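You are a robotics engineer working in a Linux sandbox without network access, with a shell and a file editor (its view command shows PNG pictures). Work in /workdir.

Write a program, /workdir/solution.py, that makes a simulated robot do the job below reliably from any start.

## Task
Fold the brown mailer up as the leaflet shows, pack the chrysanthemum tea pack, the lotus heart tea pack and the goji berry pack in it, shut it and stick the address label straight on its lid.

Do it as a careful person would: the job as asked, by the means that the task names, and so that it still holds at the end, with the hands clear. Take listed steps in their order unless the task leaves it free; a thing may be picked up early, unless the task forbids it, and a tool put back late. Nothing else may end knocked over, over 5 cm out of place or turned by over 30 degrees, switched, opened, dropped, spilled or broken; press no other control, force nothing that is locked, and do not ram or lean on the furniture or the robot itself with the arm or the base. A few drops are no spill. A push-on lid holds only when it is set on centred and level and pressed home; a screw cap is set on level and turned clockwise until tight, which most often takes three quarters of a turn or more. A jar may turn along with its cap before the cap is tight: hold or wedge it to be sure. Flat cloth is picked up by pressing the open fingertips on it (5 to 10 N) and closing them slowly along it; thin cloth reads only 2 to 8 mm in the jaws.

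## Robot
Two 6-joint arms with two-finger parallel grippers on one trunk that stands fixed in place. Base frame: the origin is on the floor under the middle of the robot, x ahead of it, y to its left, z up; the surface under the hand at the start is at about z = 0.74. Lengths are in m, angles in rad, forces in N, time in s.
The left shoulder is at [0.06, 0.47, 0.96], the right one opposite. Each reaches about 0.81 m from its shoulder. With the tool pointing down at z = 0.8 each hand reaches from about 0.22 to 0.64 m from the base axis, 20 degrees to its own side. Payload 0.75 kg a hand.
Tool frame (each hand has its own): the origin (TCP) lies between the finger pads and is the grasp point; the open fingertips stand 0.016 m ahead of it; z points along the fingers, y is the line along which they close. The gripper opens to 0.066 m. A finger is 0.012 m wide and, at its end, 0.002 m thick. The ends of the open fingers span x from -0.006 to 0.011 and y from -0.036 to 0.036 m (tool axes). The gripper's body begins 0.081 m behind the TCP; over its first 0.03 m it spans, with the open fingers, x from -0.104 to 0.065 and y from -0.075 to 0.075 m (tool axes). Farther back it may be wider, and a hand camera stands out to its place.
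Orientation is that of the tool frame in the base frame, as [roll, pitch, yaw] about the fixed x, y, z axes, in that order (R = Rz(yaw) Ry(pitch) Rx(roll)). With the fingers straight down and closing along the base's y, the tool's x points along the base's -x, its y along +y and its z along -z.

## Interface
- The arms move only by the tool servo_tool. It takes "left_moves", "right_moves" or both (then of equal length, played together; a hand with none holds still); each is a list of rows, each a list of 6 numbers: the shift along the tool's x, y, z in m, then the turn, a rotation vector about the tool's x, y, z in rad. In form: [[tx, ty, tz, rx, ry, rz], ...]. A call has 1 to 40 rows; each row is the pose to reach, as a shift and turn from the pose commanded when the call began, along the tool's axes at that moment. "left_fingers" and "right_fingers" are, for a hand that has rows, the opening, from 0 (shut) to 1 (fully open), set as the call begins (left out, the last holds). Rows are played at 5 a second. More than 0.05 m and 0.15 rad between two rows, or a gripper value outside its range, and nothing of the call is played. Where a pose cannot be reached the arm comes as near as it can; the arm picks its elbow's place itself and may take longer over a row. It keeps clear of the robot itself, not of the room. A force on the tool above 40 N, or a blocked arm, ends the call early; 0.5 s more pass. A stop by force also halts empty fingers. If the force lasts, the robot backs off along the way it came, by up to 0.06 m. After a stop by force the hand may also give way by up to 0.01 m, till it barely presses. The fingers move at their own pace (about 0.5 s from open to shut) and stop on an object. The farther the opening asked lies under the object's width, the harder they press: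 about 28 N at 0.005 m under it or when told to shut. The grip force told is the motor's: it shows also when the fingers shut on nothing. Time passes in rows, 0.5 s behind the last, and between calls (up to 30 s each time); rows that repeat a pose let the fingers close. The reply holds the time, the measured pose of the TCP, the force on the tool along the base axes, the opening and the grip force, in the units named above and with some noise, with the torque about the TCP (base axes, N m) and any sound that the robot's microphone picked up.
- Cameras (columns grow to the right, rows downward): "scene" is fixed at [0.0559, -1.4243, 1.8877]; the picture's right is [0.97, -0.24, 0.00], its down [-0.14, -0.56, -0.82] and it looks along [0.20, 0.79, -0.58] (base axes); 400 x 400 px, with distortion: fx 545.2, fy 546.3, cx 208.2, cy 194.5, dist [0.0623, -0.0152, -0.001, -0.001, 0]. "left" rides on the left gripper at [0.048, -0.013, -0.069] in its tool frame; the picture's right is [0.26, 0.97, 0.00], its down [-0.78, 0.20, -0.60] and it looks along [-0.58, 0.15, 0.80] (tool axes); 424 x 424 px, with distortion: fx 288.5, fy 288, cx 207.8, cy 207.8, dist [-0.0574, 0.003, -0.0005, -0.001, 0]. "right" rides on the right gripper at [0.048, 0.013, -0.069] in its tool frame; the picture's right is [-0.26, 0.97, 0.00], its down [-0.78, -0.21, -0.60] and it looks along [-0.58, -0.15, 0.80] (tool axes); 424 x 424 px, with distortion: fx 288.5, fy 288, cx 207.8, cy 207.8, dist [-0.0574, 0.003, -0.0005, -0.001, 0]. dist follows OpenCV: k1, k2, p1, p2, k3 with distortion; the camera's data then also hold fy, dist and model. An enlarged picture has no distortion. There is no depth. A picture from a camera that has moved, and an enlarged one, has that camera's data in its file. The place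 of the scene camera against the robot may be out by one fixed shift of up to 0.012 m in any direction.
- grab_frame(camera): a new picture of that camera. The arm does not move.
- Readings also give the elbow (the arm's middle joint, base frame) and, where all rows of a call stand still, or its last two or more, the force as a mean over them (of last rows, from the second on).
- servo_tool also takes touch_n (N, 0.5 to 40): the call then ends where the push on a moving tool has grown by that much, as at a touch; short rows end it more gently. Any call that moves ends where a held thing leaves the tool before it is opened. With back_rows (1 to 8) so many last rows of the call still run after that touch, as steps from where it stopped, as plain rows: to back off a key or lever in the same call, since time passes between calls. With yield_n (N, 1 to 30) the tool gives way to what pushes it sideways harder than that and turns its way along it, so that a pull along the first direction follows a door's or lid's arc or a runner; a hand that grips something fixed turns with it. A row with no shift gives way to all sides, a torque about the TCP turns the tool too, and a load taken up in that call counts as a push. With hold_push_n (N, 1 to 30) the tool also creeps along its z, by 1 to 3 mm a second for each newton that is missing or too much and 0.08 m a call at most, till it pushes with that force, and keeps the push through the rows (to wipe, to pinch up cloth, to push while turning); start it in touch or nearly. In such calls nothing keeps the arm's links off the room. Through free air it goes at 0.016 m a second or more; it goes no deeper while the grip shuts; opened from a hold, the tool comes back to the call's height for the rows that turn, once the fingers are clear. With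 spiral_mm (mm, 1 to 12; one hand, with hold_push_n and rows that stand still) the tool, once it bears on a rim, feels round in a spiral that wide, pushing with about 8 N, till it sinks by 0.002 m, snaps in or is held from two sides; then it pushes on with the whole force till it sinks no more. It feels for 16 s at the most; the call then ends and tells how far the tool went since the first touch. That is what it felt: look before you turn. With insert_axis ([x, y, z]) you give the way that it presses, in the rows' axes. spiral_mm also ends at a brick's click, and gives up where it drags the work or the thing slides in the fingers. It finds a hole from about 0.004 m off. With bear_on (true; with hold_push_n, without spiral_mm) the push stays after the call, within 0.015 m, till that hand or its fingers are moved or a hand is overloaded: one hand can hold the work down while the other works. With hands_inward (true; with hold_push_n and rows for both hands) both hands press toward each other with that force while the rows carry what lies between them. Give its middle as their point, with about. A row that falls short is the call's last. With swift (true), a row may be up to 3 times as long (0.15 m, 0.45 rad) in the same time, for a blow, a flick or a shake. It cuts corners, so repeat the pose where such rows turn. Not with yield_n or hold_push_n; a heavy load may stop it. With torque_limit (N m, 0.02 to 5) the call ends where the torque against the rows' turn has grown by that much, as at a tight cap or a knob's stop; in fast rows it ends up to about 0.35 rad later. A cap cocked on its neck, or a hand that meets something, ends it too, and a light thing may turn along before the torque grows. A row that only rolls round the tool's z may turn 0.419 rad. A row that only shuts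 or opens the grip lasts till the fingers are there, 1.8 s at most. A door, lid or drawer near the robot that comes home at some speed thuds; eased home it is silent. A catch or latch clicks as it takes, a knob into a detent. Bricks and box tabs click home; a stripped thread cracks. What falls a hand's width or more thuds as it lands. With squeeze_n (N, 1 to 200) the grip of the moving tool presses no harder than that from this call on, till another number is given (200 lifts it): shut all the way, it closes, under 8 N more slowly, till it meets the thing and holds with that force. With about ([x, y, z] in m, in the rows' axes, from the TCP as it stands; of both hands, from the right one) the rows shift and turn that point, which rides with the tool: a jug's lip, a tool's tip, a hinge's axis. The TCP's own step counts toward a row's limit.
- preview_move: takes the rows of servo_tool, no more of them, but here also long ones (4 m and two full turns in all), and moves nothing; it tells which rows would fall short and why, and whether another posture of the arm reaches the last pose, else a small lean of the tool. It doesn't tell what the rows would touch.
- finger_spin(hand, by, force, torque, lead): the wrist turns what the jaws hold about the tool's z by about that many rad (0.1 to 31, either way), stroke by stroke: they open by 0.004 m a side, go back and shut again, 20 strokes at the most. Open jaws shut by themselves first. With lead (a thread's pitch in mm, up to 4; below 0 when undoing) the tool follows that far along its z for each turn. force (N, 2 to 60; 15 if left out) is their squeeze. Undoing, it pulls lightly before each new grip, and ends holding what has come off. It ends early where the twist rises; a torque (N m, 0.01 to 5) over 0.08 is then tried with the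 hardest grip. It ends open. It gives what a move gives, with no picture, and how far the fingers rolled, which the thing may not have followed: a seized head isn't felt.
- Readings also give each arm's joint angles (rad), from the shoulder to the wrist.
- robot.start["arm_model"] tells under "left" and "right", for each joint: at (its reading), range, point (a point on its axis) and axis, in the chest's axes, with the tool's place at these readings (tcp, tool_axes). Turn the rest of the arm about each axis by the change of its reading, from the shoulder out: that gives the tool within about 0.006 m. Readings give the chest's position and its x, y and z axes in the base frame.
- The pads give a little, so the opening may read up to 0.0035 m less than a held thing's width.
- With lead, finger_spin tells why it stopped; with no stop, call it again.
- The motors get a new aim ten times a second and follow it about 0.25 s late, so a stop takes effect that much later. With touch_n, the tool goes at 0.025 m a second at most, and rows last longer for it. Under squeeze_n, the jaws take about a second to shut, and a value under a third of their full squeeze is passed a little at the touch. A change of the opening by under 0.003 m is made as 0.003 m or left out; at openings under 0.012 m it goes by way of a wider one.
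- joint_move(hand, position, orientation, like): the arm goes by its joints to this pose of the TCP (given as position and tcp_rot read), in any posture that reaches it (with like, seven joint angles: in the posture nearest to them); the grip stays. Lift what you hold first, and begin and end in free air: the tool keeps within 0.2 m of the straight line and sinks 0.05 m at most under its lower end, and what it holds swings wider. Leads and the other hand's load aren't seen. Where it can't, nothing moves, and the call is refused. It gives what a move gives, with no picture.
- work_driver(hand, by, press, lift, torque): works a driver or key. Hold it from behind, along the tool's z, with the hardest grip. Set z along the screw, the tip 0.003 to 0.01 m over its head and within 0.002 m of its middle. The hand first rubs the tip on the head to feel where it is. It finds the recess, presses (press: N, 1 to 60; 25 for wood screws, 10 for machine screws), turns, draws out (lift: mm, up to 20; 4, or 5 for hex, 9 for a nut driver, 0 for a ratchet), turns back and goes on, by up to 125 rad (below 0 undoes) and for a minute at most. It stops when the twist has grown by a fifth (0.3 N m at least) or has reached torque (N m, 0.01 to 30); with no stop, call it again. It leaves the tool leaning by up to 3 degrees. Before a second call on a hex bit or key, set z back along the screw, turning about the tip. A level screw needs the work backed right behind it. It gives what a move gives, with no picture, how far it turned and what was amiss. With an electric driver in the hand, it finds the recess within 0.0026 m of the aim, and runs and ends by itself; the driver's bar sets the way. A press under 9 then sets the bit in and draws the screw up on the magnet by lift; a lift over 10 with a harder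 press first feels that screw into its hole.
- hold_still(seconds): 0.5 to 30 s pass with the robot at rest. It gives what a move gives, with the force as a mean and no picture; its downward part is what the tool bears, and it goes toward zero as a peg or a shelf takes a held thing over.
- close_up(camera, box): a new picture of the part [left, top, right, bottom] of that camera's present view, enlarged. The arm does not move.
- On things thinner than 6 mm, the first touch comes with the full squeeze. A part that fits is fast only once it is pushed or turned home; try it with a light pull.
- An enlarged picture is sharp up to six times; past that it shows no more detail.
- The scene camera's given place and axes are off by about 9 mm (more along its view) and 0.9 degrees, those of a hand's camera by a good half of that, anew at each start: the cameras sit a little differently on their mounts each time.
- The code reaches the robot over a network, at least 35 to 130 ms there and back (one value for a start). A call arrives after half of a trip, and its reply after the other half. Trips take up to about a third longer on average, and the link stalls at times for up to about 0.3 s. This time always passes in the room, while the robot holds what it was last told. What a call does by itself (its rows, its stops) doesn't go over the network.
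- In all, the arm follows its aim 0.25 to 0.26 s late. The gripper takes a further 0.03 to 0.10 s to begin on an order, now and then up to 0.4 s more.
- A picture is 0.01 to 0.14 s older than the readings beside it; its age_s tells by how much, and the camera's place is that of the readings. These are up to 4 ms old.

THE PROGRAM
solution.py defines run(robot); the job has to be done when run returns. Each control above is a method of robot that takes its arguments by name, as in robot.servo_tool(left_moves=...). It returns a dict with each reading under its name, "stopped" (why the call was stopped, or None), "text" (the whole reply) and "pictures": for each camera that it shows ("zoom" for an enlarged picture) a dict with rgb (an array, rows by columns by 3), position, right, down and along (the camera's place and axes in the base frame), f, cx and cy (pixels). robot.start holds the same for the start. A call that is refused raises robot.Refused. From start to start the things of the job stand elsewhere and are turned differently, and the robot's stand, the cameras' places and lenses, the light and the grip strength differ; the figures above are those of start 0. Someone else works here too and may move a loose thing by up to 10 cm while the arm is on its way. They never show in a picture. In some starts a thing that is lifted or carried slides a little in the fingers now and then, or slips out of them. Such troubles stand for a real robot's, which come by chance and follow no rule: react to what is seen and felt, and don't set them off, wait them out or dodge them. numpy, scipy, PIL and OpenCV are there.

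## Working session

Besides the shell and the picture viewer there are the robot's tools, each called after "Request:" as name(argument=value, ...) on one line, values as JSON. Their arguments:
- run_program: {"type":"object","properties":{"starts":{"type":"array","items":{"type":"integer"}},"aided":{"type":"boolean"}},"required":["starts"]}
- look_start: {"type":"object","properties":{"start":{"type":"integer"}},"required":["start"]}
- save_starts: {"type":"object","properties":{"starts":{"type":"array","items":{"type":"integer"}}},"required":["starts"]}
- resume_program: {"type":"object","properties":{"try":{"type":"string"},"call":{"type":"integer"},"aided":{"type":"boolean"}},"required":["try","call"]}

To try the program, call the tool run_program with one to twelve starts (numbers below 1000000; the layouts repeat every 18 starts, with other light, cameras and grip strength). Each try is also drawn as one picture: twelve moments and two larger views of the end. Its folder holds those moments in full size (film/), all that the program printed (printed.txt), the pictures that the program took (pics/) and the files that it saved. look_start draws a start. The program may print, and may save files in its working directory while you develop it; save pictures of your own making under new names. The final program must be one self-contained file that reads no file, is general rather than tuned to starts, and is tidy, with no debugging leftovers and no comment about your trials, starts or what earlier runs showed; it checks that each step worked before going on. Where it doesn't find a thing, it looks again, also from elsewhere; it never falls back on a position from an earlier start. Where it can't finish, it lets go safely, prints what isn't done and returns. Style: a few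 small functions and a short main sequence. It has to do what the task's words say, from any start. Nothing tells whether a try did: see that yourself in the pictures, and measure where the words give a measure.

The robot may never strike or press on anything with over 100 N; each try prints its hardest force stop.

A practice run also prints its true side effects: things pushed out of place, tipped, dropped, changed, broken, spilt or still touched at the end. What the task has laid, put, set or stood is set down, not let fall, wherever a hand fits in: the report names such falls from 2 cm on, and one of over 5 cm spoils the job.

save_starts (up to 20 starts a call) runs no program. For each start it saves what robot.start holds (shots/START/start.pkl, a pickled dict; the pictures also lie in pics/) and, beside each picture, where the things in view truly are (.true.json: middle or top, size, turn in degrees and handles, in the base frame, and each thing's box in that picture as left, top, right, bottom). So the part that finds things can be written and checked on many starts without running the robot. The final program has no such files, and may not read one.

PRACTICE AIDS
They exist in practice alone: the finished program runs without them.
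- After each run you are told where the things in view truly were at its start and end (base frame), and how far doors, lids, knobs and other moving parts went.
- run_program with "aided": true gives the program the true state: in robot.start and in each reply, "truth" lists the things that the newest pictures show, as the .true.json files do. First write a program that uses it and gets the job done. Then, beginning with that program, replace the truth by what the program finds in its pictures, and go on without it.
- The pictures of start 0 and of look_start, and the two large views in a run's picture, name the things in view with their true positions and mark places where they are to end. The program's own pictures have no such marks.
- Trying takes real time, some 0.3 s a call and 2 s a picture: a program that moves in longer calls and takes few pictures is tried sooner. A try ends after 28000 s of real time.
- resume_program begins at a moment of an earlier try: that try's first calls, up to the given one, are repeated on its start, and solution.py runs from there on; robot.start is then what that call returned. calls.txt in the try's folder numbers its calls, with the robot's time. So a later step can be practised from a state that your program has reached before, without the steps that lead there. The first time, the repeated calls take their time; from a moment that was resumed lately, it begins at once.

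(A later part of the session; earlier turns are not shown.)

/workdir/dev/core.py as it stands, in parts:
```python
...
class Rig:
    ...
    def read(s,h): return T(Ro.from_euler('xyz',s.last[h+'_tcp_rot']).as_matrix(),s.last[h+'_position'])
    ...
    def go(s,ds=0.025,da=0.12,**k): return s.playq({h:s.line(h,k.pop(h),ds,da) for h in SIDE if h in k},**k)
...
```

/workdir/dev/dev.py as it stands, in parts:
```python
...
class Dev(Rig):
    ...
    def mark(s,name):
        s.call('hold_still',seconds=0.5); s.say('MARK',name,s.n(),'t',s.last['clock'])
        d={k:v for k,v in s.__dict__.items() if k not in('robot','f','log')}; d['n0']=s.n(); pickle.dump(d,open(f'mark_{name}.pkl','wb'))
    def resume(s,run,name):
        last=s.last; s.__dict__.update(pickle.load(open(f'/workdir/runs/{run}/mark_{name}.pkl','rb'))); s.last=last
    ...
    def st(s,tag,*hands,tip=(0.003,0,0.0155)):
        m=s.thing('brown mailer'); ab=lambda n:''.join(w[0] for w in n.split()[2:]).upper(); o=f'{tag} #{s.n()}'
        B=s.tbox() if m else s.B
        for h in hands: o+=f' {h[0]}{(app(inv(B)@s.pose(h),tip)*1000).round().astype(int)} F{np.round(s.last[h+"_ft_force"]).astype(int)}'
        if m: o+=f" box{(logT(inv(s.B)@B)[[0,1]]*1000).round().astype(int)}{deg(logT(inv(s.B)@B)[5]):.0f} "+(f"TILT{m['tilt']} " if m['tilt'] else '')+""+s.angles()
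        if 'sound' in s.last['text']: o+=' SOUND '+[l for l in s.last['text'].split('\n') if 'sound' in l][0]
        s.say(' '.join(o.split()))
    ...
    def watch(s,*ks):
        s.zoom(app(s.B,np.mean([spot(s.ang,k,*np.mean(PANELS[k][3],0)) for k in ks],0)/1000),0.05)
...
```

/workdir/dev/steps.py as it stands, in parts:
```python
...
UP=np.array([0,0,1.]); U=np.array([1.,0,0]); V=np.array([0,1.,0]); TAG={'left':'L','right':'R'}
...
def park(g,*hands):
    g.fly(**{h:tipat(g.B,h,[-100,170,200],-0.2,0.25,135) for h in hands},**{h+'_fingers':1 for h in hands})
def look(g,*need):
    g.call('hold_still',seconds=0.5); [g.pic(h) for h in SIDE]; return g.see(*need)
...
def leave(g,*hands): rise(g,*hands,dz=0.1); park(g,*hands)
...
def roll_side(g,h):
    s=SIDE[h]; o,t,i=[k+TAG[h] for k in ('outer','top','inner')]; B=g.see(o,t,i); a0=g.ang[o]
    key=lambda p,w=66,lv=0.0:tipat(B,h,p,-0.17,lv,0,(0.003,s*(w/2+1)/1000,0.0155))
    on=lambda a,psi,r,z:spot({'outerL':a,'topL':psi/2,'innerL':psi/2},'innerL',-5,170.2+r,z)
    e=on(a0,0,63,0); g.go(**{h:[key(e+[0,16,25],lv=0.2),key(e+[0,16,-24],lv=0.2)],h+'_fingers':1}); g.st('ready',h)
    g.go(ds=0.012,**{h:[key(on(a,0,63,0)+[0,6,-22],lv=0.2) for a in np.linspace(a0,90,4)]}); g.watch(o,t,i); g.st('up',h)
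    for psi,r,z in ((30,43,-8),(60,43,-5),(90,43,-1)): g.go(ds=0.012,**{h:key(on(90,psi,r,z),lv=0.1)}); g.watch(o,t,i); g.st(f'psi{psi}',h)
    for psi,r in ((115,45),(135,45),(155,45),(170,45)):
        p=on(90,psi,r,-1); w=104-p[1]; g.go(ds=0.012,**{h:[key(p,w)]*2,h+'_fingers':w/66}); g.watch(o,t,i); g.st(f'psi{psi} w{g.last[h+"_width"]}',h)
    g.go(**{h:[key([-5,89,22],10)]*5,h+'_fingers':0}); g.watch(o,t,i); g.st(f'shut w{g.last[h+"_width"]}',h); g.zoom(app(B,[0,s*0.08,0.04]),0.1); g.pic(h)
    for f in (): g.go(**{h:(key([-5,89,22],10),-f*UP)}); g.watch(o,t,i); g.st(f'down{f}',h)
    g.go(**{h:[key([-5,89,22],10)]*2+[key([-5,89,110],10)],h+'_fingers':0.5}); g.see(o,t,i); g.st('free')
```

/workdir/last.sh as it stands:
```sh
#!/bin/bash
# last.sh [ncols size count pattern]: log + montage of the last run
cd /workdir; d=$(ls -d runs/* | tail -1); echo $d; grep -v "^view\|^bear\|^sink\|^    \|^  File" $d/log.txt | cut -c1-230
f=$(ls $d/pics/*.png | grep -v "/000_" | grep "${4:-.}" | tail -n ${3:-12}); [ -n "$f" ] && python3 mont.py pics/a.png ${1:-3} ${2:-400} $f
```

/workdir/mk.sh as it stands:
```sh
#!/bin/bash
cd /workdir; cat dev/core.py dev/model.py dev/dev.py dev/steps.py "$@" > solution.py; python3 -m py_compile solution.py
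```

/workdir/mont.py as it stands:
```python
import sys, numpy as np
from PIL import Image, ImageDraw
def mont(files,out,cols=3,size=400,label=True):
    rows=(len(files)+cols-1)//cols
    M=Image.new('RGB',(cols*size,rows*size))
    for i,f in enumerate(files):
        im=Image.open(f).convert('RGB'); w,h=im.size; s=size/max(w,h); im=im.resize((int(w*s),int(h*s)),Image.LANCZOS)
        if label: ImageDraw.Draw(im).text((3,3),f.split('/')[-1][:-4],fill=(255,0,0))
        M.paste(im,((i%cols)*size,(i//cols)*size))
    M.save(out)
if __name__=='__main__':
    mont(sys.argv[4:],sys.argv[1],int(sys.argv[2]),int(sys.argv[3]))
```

```bash
cd /workdir; ./last.sh 4 400 4 "left\|right" | grep -v "^slide\|^[0-9]\|^ready\|^unseen"
```

```text
runs/041_start3
slid [ 4. -1. 38.]
held #137 l[ -6 194 5] F[-5 8 26] box[ 1 -2]-1 back=34 fearL=-19 fearR=-19 front=87
held #150 r[ 9 -21 31] F[10 2 16] box[-3 0]-1 back=152 bearL=-41 bearR=-41 fearL=-19 front=84
free #152 box[0 0]0 back=86 bearL=-19 bearR=-19 fearL=-19 front=82
MARK back 161 t 215.8
held #166 r[ -9 -150 3] F[ 2 2 22] box[0 0]0 back=86 bearR=-19 fearL=-19 fearR=-19 front=83
half #176 box[0 0]0 back=86 bearL=-19 bearR=-19 fearL=51 fearR=-19 front=82
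held #183 l[-55 65 33] F[-2 4 1] box[0 0]0 back=87 bearL=-19 bearR=-19 fearL=154 fearR=-19 front=83
free #185 box[0 0]0 back=86 bearR=-19 fearL=89 fearR=-19 front=80
held #208 l[36 60 40] F[0 0 2] box[ 1 -2]-1 back=74 bearL=144 bearR=-19 fearL=89 fearR=-19 front=87
free #210 box[0 0]0 back=74 bearL=83 bearR=-19 fearL=89 fearR=-19 front=87
pushed #212 l[ 64 128 136] F[ 7 -3 -1] box[0 0]0 back=91 bearL=83 bearR=-19 fearR=-19 front=87
free #215 box[0 0]0 back=87 bearL=83 bearR=-19 fearR=-19 front=87
MARK earsL 217 t 295.8
prise outerL -0.0 #219 box[0 0]0 back=85 bearR=-19 fearL=89 fearR=-19 front=87 lid=2
load #222 l[ -4 233 1] F[-3 15 7] box[0 0]0 back=87 bearL=83 bearR=-19 fearL=89 fearR=-19 front=87
top #223 l[ -6 106 131] F[-4 7 -2] box[0 0]0 back=84 bearR=-18 fearR=-19 front=87 innerL=8 outerL=79 topL=10
prise outerL 34.0 #225 box[0 0]0 back=84 bearR=-18 fearR=-19 front=87 lid=2 outerL=34 topL=2
MARK liftL 226 t 312.3
up #230 l[ -6 141 105] F[-2 5 0] box[0 0]0 back=81 bearR=-18 fearL=89 fearR=-19 front=87 innerL=5 lid=3 outerL=84 topL=7
psi30 #232 l[ -5 119 110] F[-4 8 1] box[0 0]0 TILT1 back=82 bearR=-18 fearL=90 fearR=-19 front=86 innerL=8 lid=3 outerL=90 topL=11
psi60 #234 l[-4 97 94] F[-4 7 1] box[0 0]0 back=84 bearL=90 fearL=90 fearR=-19 front=87 innerL=13 outerL=90 topL=40
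psi90 #236 l[-3 84 71] F[-3 6 3] box[0 0]0 back=83 bearL=90 bearR=-18 fearL=90 fearR=-19 front=87 innerL=12 outerL=90 topL=73
psi115 w0.0538 #238 l[-3 78 54] F[-2 6 3] box[0 0]0 back=84 bearL=92 bearR=-18 fearL=89 fearR=-19 front=87 innerL=23 outerL=89 topL=88
psi135 w0.0459 #240 l[-4 81 39] F[1 0 3] box[0 0]0 back=85 bearL=92 bearR=-18 fearL=90 fearR=-19 front=87 innerL=40 outerL=90 topL=92
psi155 w0.0351 #242 l[-5 88 28] F[ 1 -3 3] box[0 0]0 back=85 bearL=90 bearR=-18 fearL=90 fearR=-19 front=87 innerL=54 outerL=90 topL=98
STOP stopped in row 2 (left hand): the held thing left the tool; the commanded pose is now the measured one
psi170 w0.0208 #245 l[-6 89 27] F[-3 2 1] box[0 0]0 back=85 bearL=89 bearR=-18 fearL=89 fearR=-19 front=87 innerL=70 outerL=89 topL=93
shut w0.0199 #247 l[-6 90 26] F[ 0 -3 8] box[1 0]0 back=87 bearL=89 bearR=-18 fearL=89 fearR=-19 front=87 innerL=75 outerL=89 topL=90
free #251 box[0 0]0 back=87 bearL=83 bearR=-19 fearL=89 fearR=-19 front=86 innerL=40 lid=-2 outerL=50 topL=54
MARK sideL 259 t 345.6
```

```bash
cd /workdir; python3 - <<'E'
s=open('dev/steps.py').read()
s=s.replace("for psi,r in ((115,45),(135,45),(155,45),(170,45)):","for psi,r in ((115,48),(135,54),(155,58)):").replace("[-5,89,22]","[-5,89,9]")
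s=s.replace("g.go(**{h:[key([-5,89,9],10)]*5,h+'_fingers':0});","g.go(**{h:[key([-5,84,9],16)]*4,h+'_fingers':0}); g.watch(o,t,i); g.st(f'shut w{g.last[h+\"_width\"]} {g.last[h+\"_gripper_force\"]}',h); g.go(**{h:[key([-5,89,9],10)]*4});")
open('dev/steps.py','w').write(s)
E
cat > dev/e.py <<'E'
def main(g):
    g.resume('041_start3','liftL'); h='left'; roll_side(g,h); park(g,h); leave(g,'right'); look(g); g.mark('sideL')
E
./mk.sh dev/e.py
```

```text
(no output)
```

Request:
resume_program(try="041_start3", call=226, aided=true)

```text
start 3: the program ran to its end; ended at 344 s after 32 calls; force stops 0; side effects: none; picture: runs/042_start3/film.png
truly, at the start (base frame, m): brown mailer middle [0.328, -0.001, 0.741], turned -94.0 degrees; chrysanthemum tea pack middle [0.521, 0.203, 0.756], turned -4.0 degrees; brown mailer inside top [0.332, -0.001, 0.743], turned -94.0 degrees; lotus heart tea pack middle [0.532, 0.29, 0.756], turned -11.0 degrees; goji berry pack middle [0.543, 0.378, 0.756], turned -5.0 degrees; address label middle [0.382, -0.39, 0.815], turned -79.0 degrees; brown mailer left inner wall middle [0.34, 0.201, 0.742], turned to -0.0 degrees (shut 90.0, open 0.0); brown mailer left wall top middle [0.338, 0.165, 0.742], turned to -0.0 degrees (shut 90.0, open 0.0); brown mailer left outer wall middle [0.336, 0.13, 0.741], turned to 0.0 degrees (shut 90.0, open 0.0); brown mailer right front ear middle [0.23, -0.117, 0.741], turned to -0.0 degrees (shut 90.0, open 0.0); brown mailer right outer wall middle [0.32, -0.132, 0.741], turned to 0.0 degrees (shut 90.0, open 0.0); brown mailer front wall middle [0.237, 0.005, 0.741], turned to 0.0 degrees (shut 90.0, open 0.0); brown mailer right wall top middle [0.318, -0.168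, 0.741], turned to -0.0 degrees (shut 90.0, open 0.0); brown mailer left back ear middle [0.425, 0.114, 0.741], turned to 0.0 degrees (shut 90.0, open 0.0); brown mailer left front ear middle [0.245, 0.125, 0.741], turned to -0.0 degrees (shut 90.0, open 0.0); brown mailer right inner wall middle [0.316, -0.203, 0.741], turned to -0.0 degrees (shut 90.0, open 0.0)
truly, at the end (base frame, m): brown mailer middle [0.327, -0.034, 0.741], turned -91.0 degrees; chrysanthemum tea pack middle [0.521, 0.203, 0.756], turned -4.0 degrees; brown mailer inside top [0.331, -0.034, 0.743], turned -91.0 degrees; lotus heart tea pack middle [0.532, 0.29, 0.756], turned -11.0 degrees; goji berry pack middle [0.543, 0.378, 0.756], turned -5.0 degrees; address label middle [0.382, -0.39, 0.815], turned -79.0 degrees; brown mailer left inner wall middle [0.329, 0.073, 0.808], turned to 61.9 degrees (shut 90.0, open 0.0); brown mailer left wall top middle [0.33, 0.104, 0.795], turned to 49.8 degrees (shut 90.0, open 0.0); brown mailer right front ear middle [0.255, -0.153, 0.772], turned to -18.6 degrees (shut 90.0, open 0.0); brown mailer right lid wing middle [0.394, -0.147, 0.864], turned to 0.6 degrees (shut 90.0, open 0.0); brown mailer left lid wing middle [0.398, 0.076, 0.864], turned to 1.3 degrees (shut 90.0, open 0.0); brown mailer left front ear middle [0.294, 0.062, 0.774], turned to 89.1 degrees (shut 90.0, open 0.0); brown mailer left outer wall middle [0.329, 0.085, 0.767], turned to 50.9 degrees (shut 90.0, open 0.0); brown mailer right wall top middle [0.324, -0.201, 0.742], turned to 0.1 degrees (shut 90.0, open 0.0); brown mailer right inner wall middle [0.323, -0.236, 0.742], turned to -0.0 degrees (shut 90.0, open 0.0); brown mailer left back ear middle [0.364, 0.063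, 0.775], turned to 83.1 degrees (shut 90.0, open 0.0)
truly, parts that move: brown mailer left inner wall turns from 90 (shut) to 0 (open) degrees: -0 at the start, -0 to 111.4 on the way, 61.9 at the end; brown mailer left wall top turns from 90 (shut) to 0 (open) degrees: -0 at the start, -0.3 to 95.8 on the way, 49.8 at the end; brown mailer left outer wall turns from 90 (shut) to 0 (open) degrees: 0 at the start, -0.2 to 90.4 on the way, 50.9 at the end; brown mailer right front ear turns from 90 (shut) to 0 (open) degrees: -0 at the start, -18.6 to -0 on the way, -18.6 at the end; brown mailer right outer wall turns from 90 (shut) to 0 (open) degrees: 0 at the start, 0 to 1 on the way, -0 at the end; brown mailer front wall turns from 90 (shut) to 0 (open) degrees: 0 at the start, 0 to 87.2 on the way, 86.5 at the end; brown mailer right wall top turns from 90 (shut) to 0 (open) degrees: -0 at the start, -0.2 to 0.1 on the way, 0.1 at the end; brown mailer left back ear turns from 90 (shut) to 0 (open) degrees: 0 at the start, -41.4 to 145.2 on the way, 83.1 at the end
```

```bash
cd /workdir; ./last.sh 4 400 4 "left\|right" | tail -n 9
```

```text
psi60 #234 l[-4 98 94] F[-3 7 1] box[0 0]0 back=84 bearL=90 fearL=90 fearR=-19 front=87 innerL=13 outerL=90 topL=40
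psi90 #236 l[-3 84 70] F[-4 7 3] box[0 0]0 back=83 bearL=90 bearR=-18 fearL=90 fearR=-19 front=87 innerL=12 outerL=90 topL=74
psi115 w0.0558 #238 l[-3 76 53] F[-2 7 4] box[0 0]0 back=84 bearL=90 bearR=-18 fearL=90 fearR=-19 front=87 innerL=24 outerL=90 topL=87
psi135 w0.0518 #240 l[-5 79 32] F[1 0 4] box[0 0]0 back=85 bearL=90 bearR=-18 fearL=89 fearR=-19 front=87 innerL=42 outerL=89 topL=92
psi155 w0.039 #242 l[-7 85 16] F[ 1 -4 4] box[0 0]0 back=85 bearL=90 bearR=-18 fearL=90 fearR=-19 front=87 innerL=58 outerL=90 topL=96
shut w0.0081 33.0 #244 l[-6 96 14] F[-2 4 17] box[ 1 -2]0 back=85 bearL=90 bearR=-18 fearL=90 fearR=-19 front=87 innerL=111 outerL=90 topL=69
shut w0.0081 #246 l[-6 96 14] F[ 2 -6 2] box[ 1 -2]0 back=85 bearL=90 bearR=-18 fearL=90 fearR=-19 front=87 innerL=111 outerL=90 topL=69
free #250 box[0 0]0 back=85 bearR=-18 fearL=89 fearR=-19 front=87 innerL=62 outerL=51 topL=50
MARK sideL 258 t 343.6
```

```bash
cd /workdir; python3 - <<'E'
s=open('dev/steps.py').read()
s=s.replace("for f in (): g.go(**{h:(key([-5,89,9],10),-f*UP)}); g.watch(o,t,i); g.st(f'down{f}',h)","for f in (10,6,4,3): g.go(squeeze_n=f,**{h:[(key([-5,89,9],10),-5*UP)]*4}); g.watch(o,t,i); g.st(f'sq{f} w{g.last[h+\"_width\"]} {g.last[h+\"_gripper_force\"]}',h)")
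s=s.replace("g.go(**{h:[key([-5,89,9],10)]*2+","g.go(squeeze_n=200,**{h:[key([-5,89,9],10)]*2+")
open('dev/steps.py','w').write(s)
E
./mk.sh dev/e.py
```

```text
(no output)
```

Request:
resume_program(try="041_start3", call=226, aided=true)

```text
start 3: the program ran to its end; ended at 349 s after 40 calls; force stops 0; side effects: none; picture: runs/043_start3/film.png
truly, at the start (base frame, m): brown mailer middle [0.328, -0.001, 0.741], turned -94.0 degrees; chrysanthemum tea pack middle [0.521, 0.203, 0.756], turned -4.0 degrees; brown mailer inside top [0.332, -0.001, 0.743], turned -94.0 degrees; lotus heart tea pack middle [0.532, 0.29, 0.756], turned -11.0 degrees; goji berry pack middle [0.543, 0.378, 0.756], turned -5.0 degrees; address label middle [0.382, -0.39, 0.815], turned -79.0 degrees; brown mailer left inner wall middle [0.34, 0.201, 0.742], turned to -0.0 degrees (shut 90.0, open 0.0); brown mailer left wall top middle [0.338, 0.165, 0.742], turned to -0.0 degrees (shut 90.0, open 0.0); brown mailer left outer wall middle [0.336, 0.13, 0.741], turned to 0.0 degrees (shut 90.0, open 0.0); brown mailer right front ear middle [0.23, -0.117, 0.741], turned to -0.0 degrees (shut 90.0, open 0.0); brown mailer right outer wall middle [0.32, -0.132, 0.741], turned to 0.0 degrees (shut 90.0, open 0.0); brown mailer front wall middle [0.237, 0.005, 0.741], turned to 0.0 degrees (shut 90.0, open 0.0); brown mailer right wall top middle [0.318, -0.168, 0.741], turned to -0.0 degrees (shut 90.0, open 0.0); brown mailer left back ear middle [0.425, 0.114, 0.741], turned to 0.0 degrees (shut 90.0, open 0.0); brown mailer left front ear middle [0.245, 0.125, 0.741], turned to -0.0 degrees (shut 90.0, open 0.0); brown mailer right inner wall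 middle [0.316, -0.203, 0.741], turned to -0.0 degrees (shut 90.0, open 0.0)
truly, at the end (base frame, m): brown mailer middle [0.327, -0.034, 0.741], turned -91.0 degrees; chrysanthemum tea pack middle [0.521, 0.203, 0.756], turned -4.0 degrees; brown mailer inside top [0.331, -0.034, 0.743], turned -91.0 degrees; lotus heart tea pack middle [0.532, 0.29, 0.756], turned -11.0 degrees; goji berry pack middle [0.543, 0.378, 0.756], turned -5.0 degrees; address label middle [0.382, -0.39, 0.815], turned -79.0 degrees; brown mailer right front ear middle [0.255, -0.152, 0.772], turned to -18.6 degrees (shut 90.0, open 0.0); brown mailer left wall top middle [0.329, 0.061, 0.808], turned to 69.4 degrees (shut 90.0, open 0.0); brown mailer right lid wing middle [0.393, -0.146, 0.864], turned to 0.6 degrees (shut 90.0, open 0.0); brown mailer left lid wing middle [0.397, 0.076, 0.864], turned to 1.3 degrees (shut 90.0, open 0.0); brown mailer left front ear middle [0.294, 0.062, 0.774], turned to 89.6 degrees (shut 90.0, open 0.0); brown mailer left outer wall middle [0.329, 0.064, 0.774], turned to 89.9 degrees (shut 90.0, open 0.0); brown mailer left inner wall middle [0.329, 0.057, 0.777], turned to 109.2 degrees (shut 90.0, open 0.0); brown mailer right wall top middle [0.324, -0.201, 0.742], turned to 0.1 degrees (shut 90.0, open 0.0); brown mailer right inner wall middle [0.323, -0.236, 0.742], turned to -0.1 degrees (shut 90.0, open 0.0); brown mailer right outer wall middle [0.324, -0.165, 0.741], turned to -0.0 degrees (shut 90.0, open 0.0)
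truly, parts that move: brown mailer left inner wall turns from 90 (shut) to 0 (open) degrees: -0 at the start, -0 to 111.2 on the way, 109.2 at the end; brown mailer left wall top turns from 90 (shut) to 0 (open) degrees: -0 at the start, -0 to 96.6 on the way, 69.4 at the end; brown mailer left outer wall turns from 90 (shut) to 0 (open) degrees: 0 at the start, 0 to 90.4 on the way, 89.9 at the end; brown mailer right front ear turns from 90 (shut) to 0 (open) degrees: -0 at the start, -18.6 to -0 on the way, -18.6 at the end; brown mailer right outer wall turns from 90 (shut) to 0 (open) degrees: 0 at the start, 0 to 1 on the way, -0 at the end; brown mailer front wall turns from 90 (shut) to 0 (open) degrees: 0 at the start, 0 to 86.6 on the way, 86.5 at the end; brown mailer right wall top turns from 90 (shut) to 0 (open) degrees: -0 at the start, -0 to 0.1 on the way, 0.1 at the end; brown mailer left back ear turns from 90 (shut) to 0 (open) degrees: 0 at the start, 0 to 90.3 on the way, 89.6 at the end
```

```bash
cd /workdir; ./last.sh 4 400 4 "left\|right" | tail -n 9
```

```text
psi155 w0.039 #242 l[-6 84 16] F[ 1 -4 4] box[0 0]0 back=85 bearL=90 bearR=-18 fearL=90 fearR=-19 front=87 innerL=57 outerL=90 topL=97
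shut w0.0083 33.0 #244 l[-6 95 14] F[-3 4 19] box[ 1 -2]0 back=85 bearL=90 bearR=-18 fearL=90 fearR=-19 front=87 innerL=111 outerL=90 topL=69
shut w0.0081 #246 l[-6 96 14] F[ 2 -6 2] box[ 1 -2]0 back=85 bearL=90 bearR=-18 fearL=90 fearR=-19 front=87 innerL=111 outerL=90 topL=69
sq10 w0.0087 12.3 #250 l[-6 96 14] F[ 1 -3 3] box[ 1 -2]0 back=85 bearL=90 bearR=-18 fearL=90 fearR=-19 front=87 innerL=111 outerL=90 topL=69
sq6 w0.0089 7.8 #252 l[-6 96 14] F[ 1 -4 2] box[ 1 -2]0 back=85 bearL=90 bearR=-18 fearL=90 fearR=-19 front=87 innerL=111 outerL=90 topL=69
sq4 w0.0091 3.6 #254 l[-6 96 14] F[ 1 -4 1] box[ 1 -2]0 back=85 bearL=90 bearR=-18 fearL=90 fearR=-19 front=87 innerL=110 outerL=90 topL=70
sq3 w0.0091 3.6 #256 l[-6 96 14] F[ 2 -3 2] box[ 1 -2]0 back=85 bearL=90 bearR=-18 fearL=90 fearR=-19 front=87 innerL=110 outerL=90 topL=70
free #258 box[0 0]0 back=85 bearR=-18 fearL=90 fearR=-19 front=87 innerL=109 outerL=90 topL=69
MARK sideL 266 t 348.6
```

```bash
cd /workdir && ls dev runs | head -80 && cat mk.sh last.sh
```

```text
dev:
__pycache__
an.py
an1.py
an10.py
an11.py
an12.py
an13.py
an14.py
an15.py
an2.py
an3.py
an4.py
an5.py
an6.py
an7.py
an8.py
an9.py
core.py
dev.py
e.py
e1.py
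e10.py
e2.py
e3.py
e4.py
e5.py
e6.py
e7.py
e8.py
e9.py
kin0.py
lay.py
lib.py
model.py
p1.py
plan.py
sel.py
steps.py
steps_v1.py
tmp_steps.py
trial.py
vis0.py
viz.py

runs:
002_start4
003_start4
004_start3
005_start16
006_start3
007_start3
007_start5
008_start3
009_start3
010_start21
010_start3
010_start39
011_start3
012_start21
012_start3
012_start39
013_start21
013_start3
013_start39
014_start3
015_start3
016_start3
017_start3
018_start3
019_start3
020_start3
021_start3
022_start3
023_start3
024_start3
025_start3
026_start3
027_start3
028_start3
#!/bin/bash
cd /workdir; cat dev/core.py dev/model.py dev/dev.py dev/steps.py "$@" > solution.py; python3 -m py_compile solution.py
#!/bin/bash
# last.sh [ncols size count pattern]: log + montage of the last run
cd /workdir; d=$(ls -d runs/* | tail -1); echo $d; grep -v "^view\|^bear\|^sink\|^    \|^  File" $d/log.txt | cut -c1-230
f=$(ls $d/pics/*.png | grep -v "/000_" | grep "${4:-.}" | tail -n ${3:-12}); [ -n "$f" ] && python3 mont.py pics/a.png ${1:-3} ${2:-400} $f
```

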